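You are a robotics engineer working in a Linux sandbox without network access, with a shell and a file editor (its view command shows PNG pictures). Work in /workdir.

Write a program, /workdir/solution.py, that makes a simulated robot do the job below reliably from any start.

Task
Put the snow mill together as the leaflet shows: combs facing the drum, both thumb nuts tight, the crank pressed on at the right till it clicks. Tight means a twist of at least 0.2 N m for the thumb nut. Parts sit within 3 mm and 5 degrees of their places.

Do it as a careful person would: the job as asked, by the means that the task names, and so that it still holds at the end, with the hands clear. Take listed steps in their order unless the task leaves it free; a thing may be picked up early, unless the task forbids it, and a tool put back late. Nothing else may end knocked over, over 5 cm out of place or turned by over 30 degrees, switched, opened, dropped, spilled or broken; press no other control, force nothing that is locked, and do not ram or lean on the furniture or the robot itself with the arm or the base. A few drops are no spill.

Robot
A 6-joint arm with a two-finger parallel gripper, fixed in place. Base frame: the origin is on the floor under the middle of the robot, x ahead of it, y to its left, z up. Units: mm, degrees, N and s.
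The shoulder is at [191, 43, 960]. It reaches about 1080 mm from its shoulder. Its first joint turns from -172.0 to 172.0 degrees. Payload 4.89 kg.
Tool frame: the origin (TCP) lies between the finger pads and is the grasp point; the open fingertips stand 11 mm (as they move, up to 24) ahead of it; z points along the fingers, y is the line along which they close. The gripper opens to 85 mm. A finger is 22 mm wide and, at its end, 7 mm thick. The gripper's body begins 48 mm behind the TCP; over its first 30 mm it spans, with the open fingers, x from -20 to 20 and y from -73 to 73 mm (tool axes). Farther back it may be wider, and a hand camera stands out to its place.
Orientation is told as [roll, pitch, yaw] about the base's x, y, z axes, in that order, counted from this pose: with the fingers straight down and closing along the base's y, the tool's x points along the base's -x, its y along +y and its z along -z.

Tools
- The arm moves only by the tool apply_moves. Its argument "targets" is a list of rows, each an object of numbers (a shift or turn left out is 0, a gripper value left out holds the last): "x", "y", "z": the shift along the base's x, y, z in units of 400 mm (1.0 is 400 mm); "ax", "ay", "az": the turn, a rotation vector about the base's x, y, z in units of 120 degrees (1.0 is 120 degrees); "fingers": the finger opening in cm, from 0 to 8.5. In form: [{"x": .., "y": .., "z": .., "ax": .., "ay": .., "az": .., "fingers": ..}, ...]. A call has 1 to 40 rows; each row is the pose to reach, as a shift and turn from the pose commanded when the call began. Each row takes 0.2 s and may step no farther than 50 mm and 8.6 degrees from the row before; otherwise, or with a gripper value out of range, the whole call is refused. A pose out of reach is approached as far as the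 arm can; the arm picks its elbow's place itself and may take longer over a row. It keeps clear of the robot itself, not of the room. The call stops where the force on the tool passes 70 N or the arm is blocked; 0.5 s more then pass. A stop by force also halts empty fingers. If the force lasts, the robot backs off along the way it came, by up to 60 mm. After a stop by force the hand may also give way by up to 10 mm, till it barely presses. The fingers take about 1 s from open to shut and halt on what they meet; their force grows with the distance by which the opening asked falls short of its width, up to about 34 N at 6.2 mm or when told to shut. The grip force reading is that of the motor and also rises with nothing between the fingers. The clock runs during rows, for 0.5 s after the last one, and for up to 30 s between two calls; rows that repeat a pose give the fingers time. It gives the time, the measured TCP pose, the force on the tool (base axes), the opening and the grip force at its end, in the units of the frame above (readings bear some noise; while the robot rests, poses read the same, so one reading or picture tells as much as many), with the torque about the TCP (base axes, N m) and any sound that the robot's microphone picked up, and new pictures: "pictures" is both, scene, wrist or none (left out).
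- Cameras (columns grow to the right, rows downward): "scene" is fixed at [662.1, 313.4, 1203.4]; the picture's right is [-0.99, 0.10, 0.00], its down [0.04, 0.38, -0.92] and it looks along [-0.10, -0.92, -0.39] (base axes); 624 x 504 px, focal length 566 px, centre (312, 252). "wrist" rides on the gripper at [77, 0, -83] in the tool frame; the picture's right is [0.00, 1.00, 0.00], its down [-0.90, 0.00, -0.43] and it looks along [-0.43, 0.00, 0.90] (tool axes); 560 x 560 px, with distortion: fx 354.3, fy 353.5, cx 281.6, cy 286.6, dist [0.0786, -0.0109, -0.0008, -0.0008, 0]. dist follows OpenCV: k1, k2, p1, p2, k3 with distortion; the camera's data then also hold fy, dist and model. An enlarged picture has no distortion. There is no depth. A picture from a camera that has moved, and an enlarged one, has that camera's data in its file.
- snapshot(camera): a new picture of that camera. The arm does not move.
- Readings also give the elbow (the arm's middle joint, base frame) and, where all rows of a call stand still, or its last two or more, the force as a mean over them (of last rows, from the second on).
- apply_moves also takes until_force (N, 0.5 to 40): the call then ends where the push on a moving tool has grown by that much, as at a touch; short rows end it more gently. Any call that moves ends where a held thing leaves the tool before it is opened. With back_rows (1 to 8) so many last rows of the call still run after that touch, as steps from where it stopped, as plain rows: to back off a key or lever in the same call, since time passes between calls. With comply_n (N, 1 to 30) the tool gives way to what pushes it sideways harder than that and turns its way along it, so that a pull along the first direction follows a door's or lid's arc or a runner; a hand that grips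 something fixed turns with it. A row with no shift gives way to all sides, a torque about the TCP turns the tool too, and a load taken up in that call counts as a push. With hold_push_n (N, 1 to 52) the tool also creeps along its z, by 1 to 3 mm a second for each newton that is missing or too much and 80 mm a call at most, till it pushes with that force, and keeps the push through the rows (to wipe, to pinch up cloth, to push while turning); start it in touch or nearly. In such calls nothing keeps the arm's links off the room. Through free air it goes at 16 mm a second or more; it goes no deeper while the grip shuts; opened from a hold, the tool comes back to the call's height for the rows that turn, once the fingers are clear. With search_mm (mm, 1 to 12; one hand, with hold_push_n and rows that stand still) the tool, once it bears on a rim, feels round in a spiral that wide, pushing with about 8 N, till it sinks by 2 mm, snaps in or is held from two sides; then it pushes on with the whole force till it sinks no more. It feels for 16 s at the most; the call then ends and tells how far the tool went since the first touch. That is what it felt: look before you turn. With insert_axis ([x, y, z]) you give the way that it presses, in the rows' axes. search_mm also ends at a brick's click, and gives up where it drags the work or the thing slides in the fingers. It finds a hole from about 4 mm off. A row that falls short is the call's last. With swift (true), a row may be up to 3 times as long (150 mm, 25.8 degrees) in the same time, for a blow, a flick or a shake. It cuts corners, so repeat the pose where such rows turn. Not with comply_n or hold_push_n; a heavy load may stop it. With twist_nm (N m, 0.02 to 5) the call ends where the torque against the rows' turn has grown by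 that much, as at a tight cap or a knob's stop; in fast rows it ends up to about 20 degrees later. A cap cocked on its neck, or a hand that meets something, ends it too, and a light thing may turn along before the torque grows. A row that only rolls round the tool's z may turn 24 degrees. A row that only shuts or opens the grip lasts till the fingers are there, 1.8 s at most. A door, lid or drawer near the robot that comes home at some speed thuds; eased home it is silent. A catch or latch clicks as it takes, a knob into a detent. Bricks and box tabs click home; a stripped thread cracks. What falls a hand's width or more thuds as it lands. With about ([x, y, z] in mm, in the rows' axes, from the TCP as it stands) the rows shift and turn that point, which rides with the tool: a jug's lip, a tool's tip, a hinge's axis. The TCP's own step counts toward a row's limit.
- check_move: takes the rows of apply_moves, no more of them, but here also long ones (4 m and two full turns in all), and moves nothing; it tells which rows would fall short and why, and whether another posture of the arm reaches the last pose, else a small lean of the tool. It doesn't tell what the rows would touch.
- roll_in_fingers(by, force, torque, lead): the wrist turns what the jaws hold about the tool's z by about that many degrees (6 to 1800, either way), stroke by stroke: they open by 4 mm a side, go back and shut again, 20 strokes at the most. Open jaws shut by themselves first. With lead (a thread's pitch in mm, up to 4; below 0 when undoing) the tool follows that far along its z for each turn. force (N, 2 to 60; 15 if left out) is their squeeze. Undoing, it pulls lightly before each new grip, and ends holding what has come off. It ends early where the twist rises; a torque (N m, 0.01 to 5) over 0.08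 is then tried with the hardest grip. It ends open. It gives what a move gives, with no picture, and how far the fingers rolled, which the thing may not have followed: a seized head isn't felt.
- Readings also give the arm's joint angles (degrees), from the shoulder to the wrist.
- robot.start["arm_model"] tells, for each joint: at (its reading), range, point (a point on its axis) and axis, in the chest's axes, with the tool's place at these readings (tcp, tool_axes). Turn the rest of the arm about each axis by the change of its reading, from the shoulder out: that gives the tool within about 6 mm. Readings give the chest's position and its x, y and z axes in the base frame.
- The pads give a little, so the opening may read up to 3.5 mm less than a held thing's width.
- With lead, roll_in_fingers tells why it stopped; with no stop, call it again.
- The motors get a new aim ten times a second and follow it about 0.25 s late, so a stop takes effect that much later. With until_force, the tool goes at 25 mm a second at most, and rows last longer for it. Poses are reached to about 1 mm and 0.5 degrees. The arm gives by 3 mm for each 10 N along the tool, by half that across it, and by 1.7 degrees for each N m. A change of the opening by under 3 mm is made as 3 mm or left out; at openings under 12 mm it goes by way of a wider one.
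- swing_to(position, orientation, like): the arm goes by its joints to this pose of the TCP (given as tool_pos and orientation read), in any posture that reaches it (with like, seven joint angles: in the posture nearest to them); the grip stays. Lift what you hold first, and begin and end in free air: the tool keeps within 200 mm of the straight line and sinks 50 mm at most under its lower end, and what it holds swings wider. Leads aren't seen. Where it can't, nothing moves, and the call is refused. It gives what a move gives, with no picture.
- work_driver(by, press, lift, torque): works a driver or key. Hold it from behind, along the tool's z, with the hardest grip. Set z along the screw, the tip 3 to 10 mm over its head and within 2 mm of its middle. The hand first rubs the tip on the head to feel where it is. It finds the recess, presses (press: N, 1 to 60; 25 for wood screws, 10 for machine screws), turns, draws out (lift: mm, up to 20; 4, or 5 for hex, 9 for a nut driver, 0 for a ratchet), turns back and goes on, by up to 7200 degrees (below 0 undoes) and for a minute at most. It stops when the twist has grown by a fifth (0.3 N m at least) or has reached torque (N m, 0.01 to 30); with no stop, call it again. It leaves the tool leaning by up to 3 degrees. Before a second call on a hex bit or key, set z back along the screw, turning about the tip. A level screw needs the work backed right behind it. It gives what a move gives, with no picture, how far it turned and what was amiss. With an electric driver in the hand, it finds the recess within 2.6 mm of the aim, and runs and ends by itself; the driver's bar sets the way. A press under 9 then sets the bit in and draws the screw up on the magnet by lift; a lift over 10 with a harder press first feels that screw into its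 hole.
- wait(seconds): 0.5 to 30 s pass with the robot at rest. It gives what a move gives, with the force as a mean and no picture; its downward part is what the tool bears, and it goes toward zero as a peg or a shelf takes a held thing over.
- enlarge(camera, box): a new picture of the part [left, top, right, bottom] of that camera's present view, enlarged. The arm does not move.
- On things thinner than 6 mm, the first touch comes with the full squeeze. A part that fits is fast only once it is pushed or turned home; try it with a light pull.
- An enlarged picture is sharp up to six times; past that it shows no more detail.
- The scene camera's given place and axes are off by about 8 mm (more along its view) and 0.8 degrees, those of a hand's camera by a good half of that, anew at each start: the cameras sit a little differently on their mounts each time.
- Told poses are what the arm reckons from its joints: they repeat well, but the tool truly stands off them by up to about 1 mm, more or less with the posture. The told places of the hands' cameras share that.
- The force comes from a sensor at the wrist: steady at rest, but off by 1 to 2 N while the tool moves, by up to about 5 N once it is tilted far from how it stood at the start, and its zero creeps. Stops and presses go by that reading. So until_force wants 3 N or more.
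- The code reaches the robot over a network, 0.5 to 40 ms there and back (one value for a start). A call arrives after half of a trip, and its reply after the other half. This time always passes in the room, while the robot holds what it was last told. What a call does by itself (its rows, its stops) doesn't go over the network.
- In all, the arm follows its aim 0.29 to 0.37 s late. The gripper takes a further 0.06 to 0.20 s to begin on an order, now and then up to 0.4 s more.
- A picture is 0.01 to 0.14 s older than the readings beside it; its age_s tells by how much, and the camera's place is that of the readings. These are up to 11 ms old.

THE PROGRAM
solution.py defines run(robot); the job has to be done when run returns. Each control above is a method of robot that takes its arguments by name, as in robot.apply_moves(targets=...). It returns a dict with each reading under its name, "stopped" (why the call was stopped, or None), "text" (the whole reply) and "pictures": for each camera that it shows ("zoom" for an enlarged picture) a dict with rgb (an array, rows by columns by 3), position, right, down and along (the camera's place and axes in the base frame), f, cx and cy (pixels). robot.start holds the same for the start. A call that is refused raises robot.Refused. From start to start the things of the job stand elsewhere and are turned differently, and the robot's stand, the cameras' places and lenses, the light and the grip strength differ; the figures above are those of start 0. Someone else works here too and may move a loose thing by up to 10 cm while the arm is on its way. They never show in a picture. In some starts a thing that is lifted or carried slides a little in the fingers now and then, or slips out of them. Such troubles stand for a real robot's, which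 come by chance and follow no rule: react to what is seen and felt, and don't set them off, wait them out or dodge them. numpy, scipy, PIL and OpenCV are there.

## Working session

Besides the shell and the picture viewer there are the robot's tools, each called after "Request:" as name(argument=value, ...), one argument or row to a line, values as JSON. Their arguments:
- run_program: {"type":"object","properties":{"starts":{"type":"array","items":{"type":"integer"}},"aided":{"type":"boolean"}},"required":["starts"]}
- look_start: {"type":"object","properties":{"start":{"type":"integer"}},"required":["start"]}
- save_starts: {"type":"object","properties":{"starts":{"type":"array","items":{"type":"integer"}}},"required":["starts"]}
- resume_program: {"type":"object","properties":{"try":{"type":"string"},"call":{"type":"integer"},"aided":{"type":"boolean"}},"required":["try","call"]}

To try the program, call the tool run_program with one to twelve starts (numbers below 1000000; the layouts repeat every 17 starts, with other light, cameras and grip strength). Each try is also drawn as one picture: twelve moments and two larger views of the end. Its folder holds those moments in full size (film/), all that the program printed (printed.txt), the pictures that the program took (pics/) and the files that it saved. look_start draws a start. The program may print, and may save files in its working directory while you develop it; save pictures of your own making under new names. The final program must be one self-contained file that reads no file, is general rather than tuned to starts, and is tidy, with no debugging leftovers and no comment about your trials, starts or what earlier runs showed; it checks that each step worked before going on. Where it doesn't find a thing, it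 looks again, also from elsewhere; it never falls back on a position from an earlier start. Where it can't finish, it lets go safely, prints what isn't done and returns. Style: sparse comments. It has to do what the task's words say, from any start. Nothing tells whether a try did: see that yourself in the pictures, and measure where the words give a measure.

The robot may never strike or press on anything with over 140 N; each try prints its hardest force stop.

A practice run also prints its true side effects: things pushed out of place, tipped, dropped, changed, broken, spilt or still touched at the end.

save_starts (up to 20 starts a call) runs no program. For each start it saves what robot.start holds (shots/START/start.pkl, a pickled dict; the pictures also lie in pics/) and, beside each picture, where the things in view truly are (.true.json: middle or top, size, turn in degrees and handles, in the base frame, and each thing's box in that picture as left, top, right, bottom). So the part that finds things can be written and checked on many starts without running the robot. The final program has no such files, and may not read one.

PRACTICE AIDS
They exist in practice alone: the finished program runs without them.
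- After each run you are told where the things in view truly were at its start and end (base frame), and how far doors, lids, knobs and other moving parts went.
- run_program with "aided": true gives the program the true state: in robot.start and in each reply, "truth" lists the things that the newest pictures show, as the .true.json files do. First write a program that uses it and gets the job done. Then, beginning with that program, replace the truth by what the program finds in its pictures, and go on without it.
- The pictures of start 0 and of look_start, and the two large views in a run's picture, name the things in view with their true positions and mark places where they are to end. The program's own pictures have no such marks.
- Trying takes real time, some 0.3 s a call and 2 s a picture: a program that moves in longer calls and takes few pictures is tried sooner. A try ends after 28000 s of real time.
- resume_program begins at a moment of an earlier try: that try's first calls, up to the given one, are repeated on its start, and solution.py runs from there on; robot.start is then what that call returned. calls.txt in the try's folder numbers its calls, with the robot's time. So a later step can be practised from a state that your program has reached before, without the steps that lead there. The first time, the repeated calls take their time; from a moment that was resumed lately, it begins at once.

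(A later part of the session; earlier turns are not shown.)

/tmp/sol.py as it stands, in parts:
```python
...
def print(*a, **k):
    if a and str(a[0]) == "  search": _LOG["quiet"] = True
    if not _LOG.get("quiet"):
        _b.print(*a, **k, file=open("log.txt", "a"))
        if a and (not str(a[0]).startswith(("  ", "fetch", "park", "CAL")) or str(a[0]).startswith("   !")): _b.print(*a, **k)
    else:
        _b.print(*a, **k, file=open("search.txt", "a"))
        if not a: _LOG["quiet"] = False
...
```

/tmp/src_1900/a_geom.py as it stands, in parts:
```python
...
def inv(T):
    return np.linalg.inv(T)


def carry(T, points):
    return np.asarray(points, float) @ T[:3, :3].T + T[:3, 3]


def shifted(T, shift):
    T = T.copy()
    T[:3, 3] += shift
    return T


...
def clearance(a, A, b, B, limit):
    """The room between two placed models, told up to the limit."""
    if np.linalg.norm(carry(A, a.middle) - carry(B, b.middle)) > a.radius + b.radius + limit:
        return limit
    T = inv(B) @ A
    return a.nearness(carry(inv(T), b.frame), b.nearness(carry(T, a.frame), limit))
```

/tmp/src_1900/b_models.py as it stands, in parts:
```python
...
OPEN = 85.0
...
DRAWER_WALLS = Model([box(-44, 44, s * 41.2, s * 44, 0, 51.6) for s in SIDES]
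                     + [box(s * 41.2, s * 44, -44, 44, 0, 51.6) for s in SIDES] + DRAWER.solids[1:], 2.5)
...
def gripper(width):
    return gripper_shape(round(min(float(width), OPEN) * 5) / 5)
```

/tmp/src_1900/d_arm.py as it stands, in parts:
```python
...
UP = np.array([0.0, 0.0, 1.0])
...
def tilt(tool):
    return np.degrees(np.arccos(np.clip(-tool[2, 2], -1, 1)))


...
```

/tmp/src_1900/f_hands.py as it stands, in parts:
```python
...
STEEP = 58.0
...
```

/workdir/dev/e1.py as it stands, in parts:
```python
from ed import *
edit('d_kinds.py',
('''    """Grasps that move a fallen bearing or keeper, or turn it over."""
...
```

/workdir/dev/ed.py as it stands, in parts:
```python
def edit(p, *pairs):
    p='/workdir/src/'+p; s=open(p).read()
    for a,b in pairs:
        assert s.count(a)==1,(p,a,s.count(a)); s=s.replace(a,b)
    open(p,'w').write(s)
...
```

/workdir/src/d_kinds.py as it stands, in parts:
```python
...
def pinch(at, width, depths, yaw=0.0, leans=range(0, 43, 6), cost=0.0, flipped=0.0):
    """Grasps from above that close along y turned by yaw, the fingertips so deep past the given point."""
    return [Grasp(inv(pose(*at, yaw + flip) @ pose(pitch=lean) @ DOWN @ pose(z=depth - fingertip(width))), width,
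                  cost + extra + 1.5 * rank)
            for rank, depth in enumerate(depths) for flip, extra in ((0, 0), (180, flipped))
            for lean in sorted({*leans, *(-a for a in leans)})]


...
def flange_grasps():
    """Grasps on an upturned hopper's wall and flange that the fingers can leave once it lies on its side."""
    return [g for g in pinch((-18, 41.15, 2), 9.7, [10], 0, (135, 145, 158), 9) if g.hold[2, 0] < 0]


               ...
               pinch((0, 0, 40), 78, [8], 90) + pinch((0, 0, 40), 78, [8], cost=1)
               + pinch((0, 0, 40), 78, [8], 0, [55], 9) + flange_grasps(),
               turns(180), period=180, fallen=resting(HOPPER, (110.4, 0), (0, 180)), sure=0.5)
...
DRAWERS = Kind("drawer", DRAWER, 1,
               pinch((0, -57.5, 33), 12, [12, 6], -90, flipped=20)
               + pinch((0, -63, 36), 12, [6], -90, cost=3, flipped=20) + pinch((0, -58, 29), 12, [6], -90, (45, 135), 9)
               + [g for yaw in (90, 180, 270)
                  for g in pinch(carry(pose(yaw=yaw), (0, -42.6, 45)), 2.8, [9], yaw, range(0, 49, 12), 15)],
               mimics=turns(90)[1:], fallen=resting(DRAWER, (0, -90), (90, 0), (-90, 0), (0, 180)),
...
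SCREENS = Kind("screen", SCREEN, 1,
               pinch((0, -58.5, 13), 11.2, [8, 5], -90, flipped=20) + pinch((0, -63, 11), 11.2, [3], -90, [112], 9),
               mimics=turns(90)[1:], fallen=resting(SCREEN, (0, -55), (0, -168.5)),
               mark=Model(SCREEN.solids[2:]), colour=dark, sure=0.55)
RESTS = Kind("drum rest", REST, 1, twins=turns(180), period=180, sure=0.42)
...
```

```bash
cd /workdir/dev; cat > u9.py <<'E'
from fake import *
def table(kind):
    shape = DRAWER_WALLS if kind is DRAWERS else kind.model
    for a,L in enumerate(kind.attitudes):
        for k,g in enumerate(kind.grasps):
            for tw in kind.twins:
                tool=L@tw@inv(g.hold)
                if tilt(tool)<STEEP and (a or tilt(tool)>43):
                    op=min(OPEN,g.width+8)
                    h=carry(tool,gripper(g.width).corners)[:,2].min()
                    c=[min(clearance(gripper(op),shifted(tool,r*out),shape,L,9) for r in (0,8,18,30,42,72)) for out in (UP,-tool[:3,2])]
                    print(kind.name,'att',a,'grasp',k,'w',g.width,'cost',g.cost,'tilt %.0f height %.1f clear up %.1f along %.1f'%(tilt(tool),h,*c),'cam up' if tool[2,0]>0 else 'cam down')
                    break
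for n in sys.argv[1:]: table(globals()[n])
E
./py u9.py HOPPERS DRAWERS SCREENS | cut -c1-150;  ./py u9.py LIDS | grep -v "w 21.6"
```

```text
hopper att 0 grasp 60 w 78 cost 9.0 tilt 55 height 17.9 clear up -0.7 along -0.7 cam down
hopper att 0 grasp 61 w 78 cost 9.0 tilt 55 height 27.9 clear up -0.7 along -0.7 cam up
hopper att 0 grasp 62 w 78 cost 9.0 tilt 55 height 17.9 clear up -0.7 along -0.7 cam down
hopper att 0 grasp 63 w 78 cost 9.0 tilt 55 height 27.9 clear up -0.7 along -0.7 cam up
hopper att 1 grasp 60 w 78 cost 9.0 tilt 55 height 27.9 clear up -0.7 along -0.7 cam up
hopper att 1 grasp 61 w 78 cost 9.0 tilt 55 height 17.0 clear up -0.7 along -0.7 cam down
hopper att 1 grasp 62 w 78 cost 9.0 tilt 55 height 27.9 clear up -0.7 along -0.7 cam up
hopper att 1 grasp 63 w 78 cost 9.0 tilt 55 height 17.0 clear up -0.7 along -0.7 cam down
hopper att 1 grasp 64 w 9.7 cost 9.0 tilt 25 height 23.7 clear up 0.6 along 3.1 cam up
hopper att 1 grasp 65 w 9.7 cost 9.0 tilt 35 height 23.3 clear up 0.2 along 3.9 cam up
hopper att 1 grasp 66 w 9.7 cost 9.0 tilt 48 height 23.3 clear up 0.3 along 3.9 cam up
hopper att 1 grasp 67 w 9.7 cost 9.0 tilt 48 height 23.3 clear up 0.3 along 3.9 cam down
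hopper att 1 grasp 68 w 9.7 cost 9.0 tilt 35 height 23.3 clear up 0.2 along 3.9 cam down
hopper att 1 grasp 69 w 9.7 cost 9.0 tilt 25 height 23.7 clear up 0.6 along 3.1 cam down
hopper att 2 grasp 64 w 9.7 cost 9.0 tilt 45 height 34.6 clear up 3.1 along 3.1 cam down
hopper att 2 grasp 65 w 9.7 cost 9.0 tilt 35 height 34.6 clear up 3.9 along 3.9 cam down
hopper att 2 grasp 66 w 9.7 cost 9.0 tilt 22 height 35.2 clear up 3.9 along 3.9 cam down
hopper att 2 grasp 67 w 9.7 cost 9.0 tilt 22 height 35.2 clear up 3.9 along 3.9 cam up
hopper att 2 grasp 68 w 9.7 cost 9.0 tilt 35 height 34.6 clear up 3.9 along 3.9 cam up
hopper att 2 grasp 69 w 9.7 cost 9.0 tilt 45 height 34.6 clear up 3.1 along 3.1 cam up
drawer att 0 grasp 91 w 12 cost 9.0 tilt 45 height 18.7 clear up -4.2 along -4.2 cam down
drawer att 0 grasp 92 w 12 cost 9.0 tilt 45 height 18.7 clear up 3.9 along 3.9 cam up
drawer att 0 grasp 95 w 12 cost 9.0 tilt 45 height 18.7 clear up 3.9 along 3.9 cam down
drawer att 0 grasp 96 w 12 cost 9.0 tilt 45 height 18.7 clear up -4.2 along -4.2 cam up
drawer att 0 grasp 98 w 2.8 cost 15.0 tilt 48 height 32.6 clear up 2.6 along 2.2 cam down
drawer att 0 grasp 106 w 2.8 cost 15.0 tilt 48 height 32.6 clear up 2.6 along 2.2 cam up
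drawer att 0 grasp 107 w 2.8 cost 15.0 tilt 48 height 32.6 clear up 2.6 along 2.2 cam down
drawer att 0 grasp 115 w 2.8 cost 15.0 tilt 48 height 32.6 clear up 2.6 along 2.2 cam up
drawer att 0 grasp 116 w 2.8 cost 15.0 tilt 48 height 32.6 clear up 2.6 along 2.2 cam down
drawer att 0 grasp 124 w 2.8 cost 15.0 tilt 48 height 32.6 clear up 2.6 along 2.2 cam up
drawer att 0 grasp 125 w 2.8 cost 15.0 tilt 48 height 32.6 clear up 2.6 along 2.2 cam down
drawer att 0 grasp 133 w 2.8 cost 15.0 tilt 48 height 32.6 clear up 2.6 along 2.2 cam up
drawer att 0 grasp 134 w 2.8 cost 15.0 tilt 48 height 32.6 clear up 2.6 along 2.2 cam down
drawer att 0 grasp 142 w 2.8 cost 15.0 tilt 48 height 32.6 clear up 2.6 along 2.2 cam up
drawer att 0 grasp 143 w 2.8 cost 15.0 tilt 48 height 32.6 clear up 2.6 along 2.2 cam down
drawer att 0 grasp 151 w 2.8 cost 15.0 tilt 48 height 32.6 clear up 2.6 along 2.2 cam up
drawer att 1 grasp 13 w 12 cost 0.0 tilt 54 height 85.7 clear up -0.8 along -0.8 cam down
drawer att 1 grasp 14 w 12 cost 0.0 tilt 48 height 87.1 clear up -0.8 along -0.8 cam down
drawer att 1 grasp 15 w 12 cost 20.0 tilt 48 height 87.1 clear up -0.8 along -0.8 cam up
drawer att 1 grasp 16 w 12 cost 20.0 tilt 54 height 87.1 clear up -0.8 along -0.8 cam up
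drawer att 1 grasp 43 w 12 cost 1.5 tilt 54 height 89.2 clear up 2.8 along 2.8 cam down
drawer att 1 grasp 44 w 12 cost 1.5 tilt 48 height 91.1 clear up 3.2 along 3.2 cam down
drawer att 1 grasp 45 w 12 cost 21.5 tilt 48 height 91.1 clear up 3.2 along 3.2 cam up
drawer att 1 grasp 46 w 12 cost 21.5 tilt 54 height 90.7 clear up 2.8 along 2.8 cam up
drawer att 1 grasp 73 w 12 cost 3.0 tilt 54 height 94.7 clear up 4.0 along 4.0 cam down
drawer att 1 grasp 74 w 12 cost 3.0 tilt 48 height 96.6 clear up 4.0 along 4.0 cam down
drawer att 1 grasp 75 w 12 cost 23.0 tilt 48 height 96.6 clear up 4.0 along 4.0 cam up
drawer att 1 grasp 76 w 12 cost 23.0 tilt 54 height 96.2 clear up 4.0 along 4.0 cam up
drawer att 1 grasp 92 w 12 cost 9.0 tilt 45 height 91.7 clear up 3.9 along 3.9 cam down
drawer att 1 grasp 93 w 12 cost 9.0 tilt 45 height 91.7 clear up 3.9 along 3.9 cam up
drawer att 1 grasp 94 w 12 cost 9.0 tilt 45 height 91.7 clear up 3.9 along 3.9 cam down
drawer att 1 grasp 95 w 12 cost 9.0 tilt 45 height 91.7 clear up 3.9 along 3.9 cam up
drawer att 1 grasp 98 w 2.8 cost 15.0 tilt 42 height 31.6 clear up -2.9 along 2.2 cam up
drawer att 1 grasp 99 w 2.8 cost 15.0 tilt 54 height 31.4 clear up -2.9 along 4.0 cam up
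drawer att 1 grasp 114 w 2.8 cost 15.0 tilt 54 height 29.9 clear up -2.9 along 4.0 cam down
drawer att 1 grasp 115 w 2.8 cost 15.0 tilt 42 height 31.6 clear up -2.9 along 2.2 cam down
drawer att 1 grasp 141 w 2.8 cost 15.0 tilt 54 height 29.9 clear up -2.9 along 4.0 cam down
drawer att 1 grasp 142 w 2.8 cost 15.0 tilt 42 height 31.6 clear up -2.9 along 2.2 cam down
drawer att 1 grasp 143 w 2.8 cost 15.0 tilt 42 height 31.6 clear up -2.9 along 2.2 cam up
drawer att 1 grasp 144 w 2.8 cost 15.0 tilt 54 height 31.4 clear up -2.9 along 4.0 cam up
drawer att 2 grasp 123 w 2.8 cost 15.0 tilt 54 height 29.9 clear up -2.9 along 4.0 cam down
drawer att 2 grasp 124 w 2.8 cost 15.0 tilt 42 height 31.6 clear up -2.9 along 2.2 cam down
drawer att 2 grasp 125 w 2.8 cost 15.0 tilt 42 height 31.6 clear up -2.9 along 2.2 cam up
drawer att 2 grasp 126 w 2.8 cost 15.0 tilt 54 height 31.4 clear up -2.9 along 4.0 cam up
drawer att 3 grasp 116 w 2.8 cost 15.0 tilt 42 height 31.6 clear up -2.9 along 2.2 cam up
drawer att 3 grasp 117 w 2.8 cost 15.0 tilt 54 height 31.4 clear up -2.9 along 4.0 cam up
drawer att 3 grasp 132 w 2.8 cost 15.0 tilt 54 height 29.9 clear up -2.9 along 4.0 cam down
drawer att 3 grasp 133 w 2.8 cost 15.0 tilt 42 height 31.6 clear up -2.9 along 2.2 cam down
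drawer att 4 grasp 90 w 12 cost 9.0 tilt 45 height 12.3 clear up -6.9 along -6.9 cam up
drawer att 4 grasp 93 w 12 cost 9.0 tilt 45 height 12.3 clear up 3.9 along 3.9 cam down
drawer att 4 grasp 94 w 12 cost 9.0 tilt 45 height 12.3 clear up 3.9 along 3.9 cam up
drawer att 4 grasp 97 w 12 cost 9.0 tilt 45 height 12.3 clear up -6.9 along -6.9 cam down
screen att 1 grasp 7 w 11.2 cost 0.0 tilt 55 height 76.0 clear up 2.5 along 2.5 cam down
screen att 1 grasp 8 w 11.2 cost 0.0 tilt 49 height 80.0 clear up 2.8 along 2.8 cam down
screen att 1 grasp 9 w 11.2 cost 0.0 tilt 43 height 80.1 clear up 2.6 along 2.6 cam down
screen att 1 grasp 10 w 11.2 cost 0.0 tilt 37 height 80.2 clear up 2.8 along 2.8 cam down
screen att 1 grasp 11 w 11.2 cost 0.0 tilt 31 height 80.5 clear up 3.1 along 3.1 cam down
screen att 1 grasp 12 w 11.2 cost 0.0 tilt 25 height 80.9 clear up 3.0 along 3.0 cam down
screen att 1 grasp 13 w 11.2 cost 0.0 tilt 19 height 81.4 clear up 2.1 along 2.1 cam down
screen att 1 grasp 14 w 11.2 cost 0.0 tilt 13 height 82.0 clear up 2.2 along 2.2 cam down
screen att 1 grasp 15 w 11.2 cost 20.0 tilt 13 height 82.0 clear up 2.2 along 2.2 cam up
screen att 1 grasp 16 w 11.2 cost 20.0 tilt 19 height 81.4 clear up 2.1 along 2.1 cam up
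screen att 1 grasp 17 w 11.2 cost 20.0 tilt 25 height 80.9 clear up 3.0 along 3.0 cam up
screen att 1 grasp 18 w 11.2 cost 20.0 tilt 31 height 80.5 clear up 3.1 along 3.1 cam up
screen att 1 grasp 19 w 11.2 cost 20.0 tilt 37 height 80.2 clear up 2.8 along 2.8 cam up
screen att 1 grasp 20 w 11.2 cost 20.0 tilt 43 height 80.1 clear up 2.6 along 2.6 cam up
screen att 1 grasp 21 w 11.2 cost 20.0 tilt 49 height 80.0 clear up 2.8 along 2.8 cam up
screen att 1 grasp 22 w 11.2 cost 20.0 tilt 55 height 79.7 clear up 2.5 along 2.5 cam up
screen att 1 grasp 37 w 11.2 cost 1.5 tilt 55 height 77.7 clear up 4.0 along 4.0 cam down
screen att 1 grasp 38 w 11.2 cost 1.5 tilt 49 height 81.9 clear up 4.0 along 4.0 cam down
screen att 1 grasp 39 w 11.2 cost 1.5 tilt 43 height 82.3 clear up 4.0 along 4.0 cam down
screen att 1 grasp 40 w 11.2 cost 1.5 tilt 37 height 82.6 clear up 4.0 along 4.0 cam down
screen att 1 grasp 41 w 11.2 cost 1.5 tilt 31 height 83.1 clear up 4.0 along 4.0 cam down
screen att 1 grasp 42 w 11.2 cost 1.5 tilt 25 height 83.6 clear up 4.0 along 4.0 cam down
screen att 1 grasp 43 w 11.2 cost 1.5 tilt 19 height 84.3 clear up 4.0 along 4.0 cam down
screen att 1 grasp 44 w 11.2 cost 1.5 tilt 13 height 85.0 clear up 4.0 along 4.0 cam down
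screen att 1 grasp 45 w 11.2 cost 21.5 tilt 13 height 85.0 clear up 4.0 along 4.0 cam up
screen att 1 grasp 46 w 11.2 cost 21.5 tilt 19 height 84.3 clear up 4.0 along 4.0 cam up
screen att 1 grasp 47 w 11.2 cost 21.5 tilt 25 height 83.6 clear up 4.0 along 4.0 cam up
screen att 1 grasp 48 w 11.2 cost 21.5 tilt 31 height 83.1 clear up 4.0 along 4.0 cam up
screen att 1 grasp 49 w 11.2 cost 21.5 tilt 37 height 82.6 clear up 4.0 along 4.0 cam up
screen att 1 grasp 50 w 11.2 cost 21.5 tilt 43 height 82.3 clear up 4.0 along 4.0 cam up
screen att 1 grasp 51 w 11.2 cost 21.5 tilt 49 height 81.9 clear up 4.0 along 4.0 cam up
screen att 1 grasp 52 w 11.2 cost 21.5 tilt 55 height 81.4 clear up 4.0 along 4.0 cam up
screen att 1 grasp 61 w 11.2 cost 9.0 tilt 57 height 84.9 clear up 2.7 along 2.7 cam up
screen att 1 grasp 62 w 11.2 cost 9.0 tilt 57 height 76.7 clear up 2.7 along 2.7 cam down
screen att 2 grasp 61 w 11.2 cost 9.0 tilt 56 height -3.0 clear up 2.7 along 2.7 cam down
screen att 2 grasp 62 w 11.2 cost 9.0 tilt 56 height 4.0 clear up 2.7 along 2.7 cam up
lid att 1 grasp 180 w 82 cost 9.0 tilt 56 height 13.8 clear up 1.5 along 1.5 cam down
lid att 1 grasp 181 w 82 cost 9.0 tilt 56 height 26.7 clear up 1.5 along 1.5 cam up
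lid att 1 grasp 182 w 82 cost 9.0 tilt 56 height 13.8 clear up 1.5 along 1.5 cam down
lid att 1 grasp 183 w 82 cost 9.0 tilt 56 height 26.7 clear up 1.5 along 1.5 cam up
lid att 2 grasp 180 w 82 cost 9.0 tilt 56 height 23.3 clear up 1.5 along 1.5 cam up
lid att 2 grasp 181 w 82 cost 9.0 tilt 56 height 10.8 clear up 1.5 along 1.5 cam down
lid att 2 grasp 182 w 82 cost 9.0 tilt 56 height 23.3 clear up 1.5 along 1.5 cam up
lid att 2 grasp 183 w 82 cost 9.0 tilt 56 height 10.8 clear up 1.5 along 1.5 cam down
lid att 2 grasp 184 w 82 cost 9.0 tilt 17 height 15.9 clear up 1.5 along 1.5 cam down
lid att 2 grasp 185 w 82 cost 9.0 tilt 51 height 10.5 clear up 1.5 along 1.5 cam down
lid att 2 grasp 186 w 82 cost 9.0 tilt 51 height 13.5 clear up 1.5 along 1.5 cam up
lid att 2 grasp 187 w 82 cost 9.0 tilt 17 height 15.9 clear up 1.5 along 1.5 cam up
lid att 3 grasp 184 w 82 cost 9.0 tilt 17 height 13.6 clear up 1.5 along 1.5 cam up
lid att 3 grasp 185 w 82 cost 9.0 tilt 17 height 13.6 clear up 1.5 along 1.5 cam down
lid att 3 grasp 186 w 82 cost 9.0 tilt 17 height 13.6 clear up 1.5 along 1.5 cam up
lid att 3 grasp 187 w 82 cost 9.0 tilt 17 height 13.6 clear up 1.5 along 1.5 cam down
```

```bash
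cd /workdir/dev; cat > /tmp/e.py <<'E'
from ed import edit
edit('d_kinds.py',
("pinch((-18, 41.15, 2), 9.7, [10], 0,","pinch((-19.5, 41.15, 2), 9.7, [9], 0,"),
("pinch((0, 0, 40), 78, [8], 0, [55], 9)","pinch((0, 0, 34), 78, [-5], 0, [55], 9)"))
E
./py /tmp/e.py; ./py u9.py HOPPERS | cut -c1-150; time timeout 400 ./py fallen2.py 0 8 hopper:2 2>&1 | cut -c1-260
```

```text
hopper att 0 grasp 60 w 78 cost 9.0 tilt 55 height 19.4 clear up 3.3 along 3.3 cam down
hopper att 0 grasp 61 w 78 cost 9.0 tilt 55 height 29.4 clear up 3.3 along 3.3 cam up
hopper att 0 grasp 62 w 78 cost 9.0 tilt 55 height 19.4 clear up 3.3 along 3.3 cam down
hopper att 0 grasp 63 w 78 cost 9.0 tilt 55 height 29.4 clear up 3.3 along 3.3 cam up
hopper att 1 grasp 60 w 78 cost 9.0 tilt 55 height 37.3 clear up 3.3 along 3.3 cam up
hopper att 1 grasp 61 w 78 cost 9.0 tilt 55 height 26.5 clear up 3.3 along 3.3 cam down
hopper att 1 grasp 62 w 78 cost 9.0 tilt 55 height 37.3 clear up 3.3 along 3.3 cam up
hopper att 1 grasp 63 w 78 cost 9.0 tilt 55 height 26.5 clear up 3.3 along 3.3 cam down
hopper att 1 grasp 64 w 9.7 cost 9.0 tilt 25 height 23.2 clear up 1.6 along 3.5 cam up
hopper att 1 grasp 65 w 9.7 cost 9.0 tilt 35 height 22.7 clear up 1.2 along 3.9 cam up
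hopper att 1 grasp 66 w 9.7 cost 9.0 tilt 48 height 22.5 clear up 1.2 along 3.9 cam up
hopper att 1 grasp 67 w 9.7 cost 9.0 tilt 48 height 22.5 clear up 1.2 along 3.9 cam down
hopper att 1 grasp 68 w 9.7 cost 9.0 tilt 35 height 22.7 clear up 1.2 along 3.9 cam down
hopper att 1 grasp 69 w 9.7 cost 9.0 tilt 25 height 23.2 clear up 1.6 along 3.5 cam down
hopper att 2 grasp 64 w 9.7 cost 9.0 tilt 45 height 35.3 clear up 3.5 along 3.5 cam down
hopper att 2 grasp 65 w 9.7 cost 9.0 tilt 35 height 35.5 clear up 3.9 along 3.9 cam down
hopper att 2 grasp 66 w 9.7 cost 9.0 tilt 22 height 36.2 clear up 3.9 along 3.9 cam down
hopper att 2 grasp 67 w 9.7 cost 9.0 tilt 22 height 36.2 clear up 3.9 along 3.9 cam up
hopper att 2 grasp 68 w 9.7 cost 9.0 tilt 35 height 35.5 clear up 3.9 along 3.9 cam up
hopper att 2 grasp 69 w 9.7 cost 9.0 tilt 45 height 35.3 clear up 3.5 along 3.5 cam up
0/0 hopper att2 [156.  76.] 13 s; park hopper ; park hopper 
1/1 hopper att2 [190.  59.] 14 s; park hopper ; park hopper 
2/2 hopper att2 [152.  50.] 11 s; park hopper ; park hopper 
3/3 hopper att2 [282.  66.] 20 s; park hopper ; park hopper 
4/4 hopper att2 [236. 126.] 10 s; FAIL hopper Failed('no way to bring the hopper to the mill') ['drop_in', 'fetch', 'arrange']
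5/5 hopper att2 [149.  59.] 14 s; park hopper ; park hopper 
6/6 hopper att2 [260. -24.] 18 s; park hopper ; park hopper 
7/7 hopper att2 [135.  55.] 14 s; park hopper ; park hopper 
0.875
real	1m2.452s
user	1m54.954s
sys	0m0.217s
```

```bash
cd /workdir/dev; time timeout 560 ./py fallen2.py 0 6 lid:3 lid:2 screen:2 drawer:4 drawer:1 drawer:2 2>&1 | cut -c1-260
```

```text
0/0 lid att3 [223. -59.] 17 s; park lid ; park lid ; TIP
1/1 lid att3 [246. -83.] 27 s; park lid ; park lid ; TIP
2/2 lid att3 [158. -46.] 15 s; park lid ; park lid ; TIP
4/4 lid att3 [284. -26.] 10 s; park lid ; park lid ; TIP
3/3 lid att3 [ 150. -122.] 29 s; park lid ; park lid ; TIP
5/5 lid att3 [248. -99.] 22 s; park lid ; park lid ; TIP
0/0 lid att2 [223. -59.] 15 s; park lid ; TIP
1/1 lid att2 [246. -83.] 19 s; park lid ; TIP
2/2 lid att2 [158. -46.] 14 s; park lid ; TIP
3/3 lid att2 [ 150. -122.] 16 s; park lid ; TIP
4/4 lid att2 [284. -26.] 15 s; park lid ; park lid ; TIP
0/0 screen att2 [-221. -120.] 10 s; FAIL screen Failed('no way to bring the screen to the mill') ['slide_in', 'fetch', 'arrange']
1/1 screen att2 [-179. -177.] 5 s; park screen ; TIP; park bearing 
5/5 lid att2 [248. -99.] 18 s; park lid ; TIP
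3/3 screen att2 [-208.  -64.] 5 s; park keeper ; park screen ; TIP
2/2 screen att2 [-313. -180.] 8 s; park screen ; TIP; park bearing 
4/4 screen att2 [-180.  -23.] 9 s; FAIL screen Failed('no way to bring the screen to the mill') ['slide_in', 'fetch', 'arrange']
5/5 screen att2 [-297.  -71.] 12 s; park screen ; TIP; park bearing 
1/1 drawer att4 [-42. 140.] 11 s; FAIL drawer Failed('no way to bring the drawer to the mill') ['slide_in', 'fetch', 'arrange']
0/0 drawer att4 [-101.  118.] 16 s; FAIL drawer Failed('no way to bring the drawer to the mill') ['slide_in', 'fetch', 'arrange']
3/3 drawer att4 [-167.   34.] 16 s; FAIL drawer Failed('no way to bring the drawer to the mill') ['slide_in', 'fetch', 'arrange']
2/2 drawer att4 [-292.    3.] 20 s; park drawer ; park drawer ; park thumb nut ; park thumb nut 
4/4 drawer att4 [-157.   90.] 14 s; park drawer ; park drawer ; park thumb nut 
5/5 drawer att4 [-171.   74.] 18 s; park drawer ; park drawer ; park thumb nut ; park comb ; park bearing 
0/0 drawer att1 [-101.  118.] 23 s; park drawer ; park drawer ; park comb ; park thumb nut 
1/1 drawer att1 [-42. 140.] 15 s; park drawer ; park drawer ; park comb 
3/3 drawer att1 [-167.   34.] 6 s; park drawer 
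2/2 drawer att1 [-223.   13.] 15 s; park drawer ; park thumb nut ; park thumb nut 
4/4 drawer att1 [-141.   53.] 20 s; park drawer ; park drawer ; park thumb nut 
5/5 drawer att1 [-171.   74.] 15 s; park drawer ; park thumb nut ; park comb ; park bearing 
1/1 drawer att2 [-42. 140.] 13 s; FAIL drawer Failed('no way to bring the drawer to the mill') ['slide_in', 'fetch', 'arrange']
0/0 drawer att2 [-101.  118.] 22 s; FAIL drawer Failed('no way to bring the drawer to the mill') ['slide_in', 'fetch', 'arrange']
3/3 drawer att2 [-167.   34.] 5 s; park drawer 
2/2 drawer att2 [-292.    3.] 18 s; FAIL drawer Failed('no way to bring the drawer to the mill') ['slide_in', 'fetch', 'arrange']
4/4 drawer att2 [-141.   53.] 24 s; FAIL drawer Failed('no way to bring the drawer to the mill') ['slide_in', 'fetch', 'arrange']
5/5 drawer att2 [-171.   74.] 17 s; FAIL drawer Failed('no way to bring the drawer to the mill') ['slide_in', 'fetch', 'arrange']
0.7222222222222222
real	4m38.092s
user	9m10.944s
sys	0m0.296s
```

```bash
cd /workdir/dev; cat > /tmp/e.py <<'E'
from ed import edit
edit('d_kinds.py',
(""" + pinch((0, -58, 29), 12, [6], -90, (45, 135), 9)
""","""
               + pinch((0, -60, 29), 12, [6], -90, (45, 135, 165), 9)
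"""),
("""               pinch((0, -58.5, 13), 11.2, [8, 5], -90, flipped=20) + pinch((0, -63, 11), 11.2, [3], -90, [112], 9),
""","""               pinch((0, -58.5, 13), 11.2, [8, 5], -90, flipped=20)
               + pinch((0, -63, 11), 11.2, [3], -90, [112], 9) + pinch((0, -66, 11), 11.2, [3], -90, [160], 9),
"""))
E
./py /tmp/e.py; ./py u9.py DRAWERS SCREENS | grep "drawer att 4\|screen att 2"; time timeout 500 ./py fallen2.py 0 6 screen:2 drawer:4 2>&1 | cut -c1-260
```

```text
drawer att 4 grasp 90 w 12 cost 9.0 tilt 15 height 14.6 clear up -2.6 along -2.6 cam up
drawer att 4 grasp 91 w 12 cost 9.0 tilt 45 height 12.3 clear up -6.7 along -6.7 cam up
drawer att 4 grasp 94 w 12 cost 9.0 tilt 45 height 12.3 clear up 4.0 along 4.0 cam down
drawer att 4 grasp 95 w 12 cost 9.0 tilt 15 height 14.6 clear up 4.0 along 4.0 cam down
drawer att 4 grasp 96 w 12 cost 9.0 tilt 15 height 14.6 clear up 4.0 along 4.0 cam up
drawer att 4 grasp 97 w 12 cost 9.0 tilt 45 height 12.3 clear up 4.0 along 4.0 cam up
drawer att 4 grasp 100 w 12 cost 9.0 tilt 45 height 12.3 clear up -6.7 along -6.7 cam down
drawer att 4 grasp 101 w 12 cost 9.0 tilt 15 height 14.6 clear up -2.6 along -2.6 cam down
screen att 2 grasp 61 w 11.2 cost 9.0 tilt 56 height -3.0 clear up 2.7 along 2.7 cam down
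screen att 2 grasp 62 w 11.2 cost 9.0 tilt 56 height 4.0 clear up 2.7 along 2.7 cam up
screen att 2 grasp 64 w 11.2 cost 9.0 tilt 32 height 7.0 clear up -2.9 along -2.9 cam up
screen att 2 grasp 65 w 11.2 cost 9.0 tilt 8 height 9.7 clear up 2.6 along 2.6 cam down
screen att 2 grasp 66 w 11.2 cost 9.0 tilt 9 height 9.7 clear up 2.6 along 2.6 cam up
screen att 2 grasp 67 w 11.2 cost 9.0 tilt 32 height 7.0 clear up -2.9 along -2.9 cam down
1/1 screen att2 [-179. -177.] 5 s; park screen ; TIP; park bearing 
0/0 screen att2 [-221. -120.] 8 s; park screen ; park screen ; TIP
2/2 screen att2 [-313. -180.] 7 s; park screen ; TIP; park bearing 
3/3 screen att2 [-208.  -64.] 4 s; park keeper ; park screen ; TIP
4/4 screen att2 [-180.  -23.] 6 s; park screen ; park screen ; TIP
5/5 screen att2 [-297.  -71.] 10 s; park screen ; TIP; park bearing 
0/0 drawer att4 [-101.  118.] 14 s; FAIL drawer Failed('no way to bring the drawer to the mill') ['slide_in', 'fetch', 'arrange']
1/1 drawer att4 [-42. 140.] 10 s; FAIL drawer Failed('no way to bring the drawer to the mill') ['slide_in', 'fetch', 'arrange']
3/3 drawer att4 [-167.   34.] 18 s; park drawer ; park drawer ; park drawer 
2/2 drawer att4 [-292.    3.] 19 s; park drawer ; park drawer ; park thumb nut ; park thumb nut 
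4/4 drawer att4 [-157.   90.] 13 s; park drawer ; park drawer ; park thumb nut 
5/5 drawer att4 [-171.   74.] 18 s; park drawer ; park drawer ; park thumb nut ; park comb ; park bearing 
0.8333333333333334
real	1m9.841s
user	2m13.603s
sys	0m0.167s
```

```bash
cd /workdir; ls; ls runs | tail -20; wc -l src/*; diff -r src /tmp/src_1900 | head -200; cat build.sh
```

```text
build.sh
dev
pics
runs
shots
solution.py
src
start0
v
049_start155
049_start156
049_start157
049_start158
049_start166
049_start183
050_start115
050_start132
051_start159
051_start160
051_start161
051_start162
051_start163
051_start164
051_start165
051_start167
051_start168
051_start169
051_start170
051_start171
   179 src/a_geom.py
   118 src/b_models.py
   338 src/c_vision.py
   187 src/d_arm.py
   135 src/d_kinds.py
   434 src/e_bench.py
   345 src/f_hands.py
   339 src/g_job.py
  2075 total
diff -r src/d_kinds.py /tmp/src_1900/d_kinds.py
46,50d45
< def flange_grasps():
<     """Grasps on an upturned hopper's wall and flange that the fingers can leave once it lies on its side."""
<     return [g for g in pinch((-19.5, 41.15, 2), 9.7, [9], 0, (135, 145, 158), 9) if g.hold[2, 0] < 0]
< 
< 
61c56
<     Fallen are the other ways it can be laid down, from the nearest to upright on, leaning those that are askew.
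---
>     Fallen are the other ways it can lie flat, from the nearest to upright on, leaning those that are askew.
73,74d67
<         if self.body and self.body.hides(self.mark.middle[None], carry(inv(T), T[:3, 3] + 900 * UP))[0]:
<             return 0.9
88,97c81,84
< HOPPERS = Kind("hopper", HOPPER, 1,
<                pinch((0, 0, 40), 78, [8], 90) + pinch((0, 0, 40), 78, [8], cost=1)
<                + pinch((0, 0, 34), 78, [-5], 0, [55], 9) + flange_grasps(),
<                turns(180), period=180, fallen=resting(HOPPER, (110.4, 0), (0, 180)), sure=0.5)
< # An upturned lid or screen is stood on its edge, past the tipping point, and sinks flat by itself.
< LIDS = Kind("lid", LID, 1,
<             [g for yaw in range(0, 90, 15) for g in pinch((0, 0, 22), 21.6, [6], yaw)]
<             + pinch((0, 0, 9.7), 82, [-12], 0, [90], 9) + pinch((0, 0, 9.7), 82, [6], 0, [163], 9),
<             turns(90), period=90, fallen=resting(LID, (34, 0), (145.8, 0), (180, 0)),
<             mark=Model(LID.solids[2:]), body=Model(LID.solids[:2]), colour=dark, sure=0.62)
---
> HOPPERS = Kind("hopper", HOPPER, 1, pinch((0, 0, 40), 78, [8], 90) + pinch((0, 0, 40), 78, [8], cost=1),
>                turns(180), period=180, sure=0.5)
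> LIDS = Kind("lid", LID, 1, [g for yaw in range(0, 90, 15) for g in pinch((0, 0, 22), 21.6, [6], yaw)],
>             turns(90), period=90, mark=Model(LID.solids[2:]), colour=dark, sure=0.62)
101d87
<                + pinch((0, -60, 29), 12, [6], -90, (45, 135, 165), 9)
103,109c89,91
<                   for g in pinch(carry(pose(yaw=yaw), (0, -42.6, 45)), 2.8, [9], yaw, range(0, 49, 12), 15)],
<                mimics=turns(90)[1:], fallen=resting(DRAWER, (0, -90), (90, 0), (-90, 0), (0, 180)),
<                mark=Model(DRAWER.solids[1:]), body=Model(DRAWER.solids[:1]), sure=0.55)
< SCREENS = Kind("screen", SCREEN, 1,
<                pinch((0, -58.5, 13), 11.2, [8, 5], -90, flipped=20)
<                + pinch((0, -63, 11), 11.2, [3], -90, [112], 9) + pinch((0, -66, 11), 11.2, [3], -90, [160], 9),
<                mimics=turns(90)[1:], fallen=resting(SCREEN, (0, -55), (0, -168.5)),
---
>                   for g in pinch(carry(pose(yaw=yaw), (0, -42.6, 45)), 2.8, [9], yaw, (0, 12, 24, 36), 15)],
>                mimics=turns(90)[1:], mark=Model(DRAWER.solids[1:]), body=Model(DRAWER.solids[:1]), sure=0.55)
> SCREENS = Kind("screen", SCREEN, 1, pinch((0, -58.5, 13), 11.2, [8, 5], -90, flipped=20), mimics=turns(90)[1:],
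#!/bin/bash
cd /workdir
if [ "$1" = final ]; then cat src/[a-z]_*.py | grep -v '^ *trace(' > /tmp/sol.py; else cat src/[a-z]_*.py dev/hooks.py $1 > /tmp/sol.py; fi
python -m py_compile /tmp/sol.py && cp /tmp/sol.py solution.py && wc -l solution.py
```

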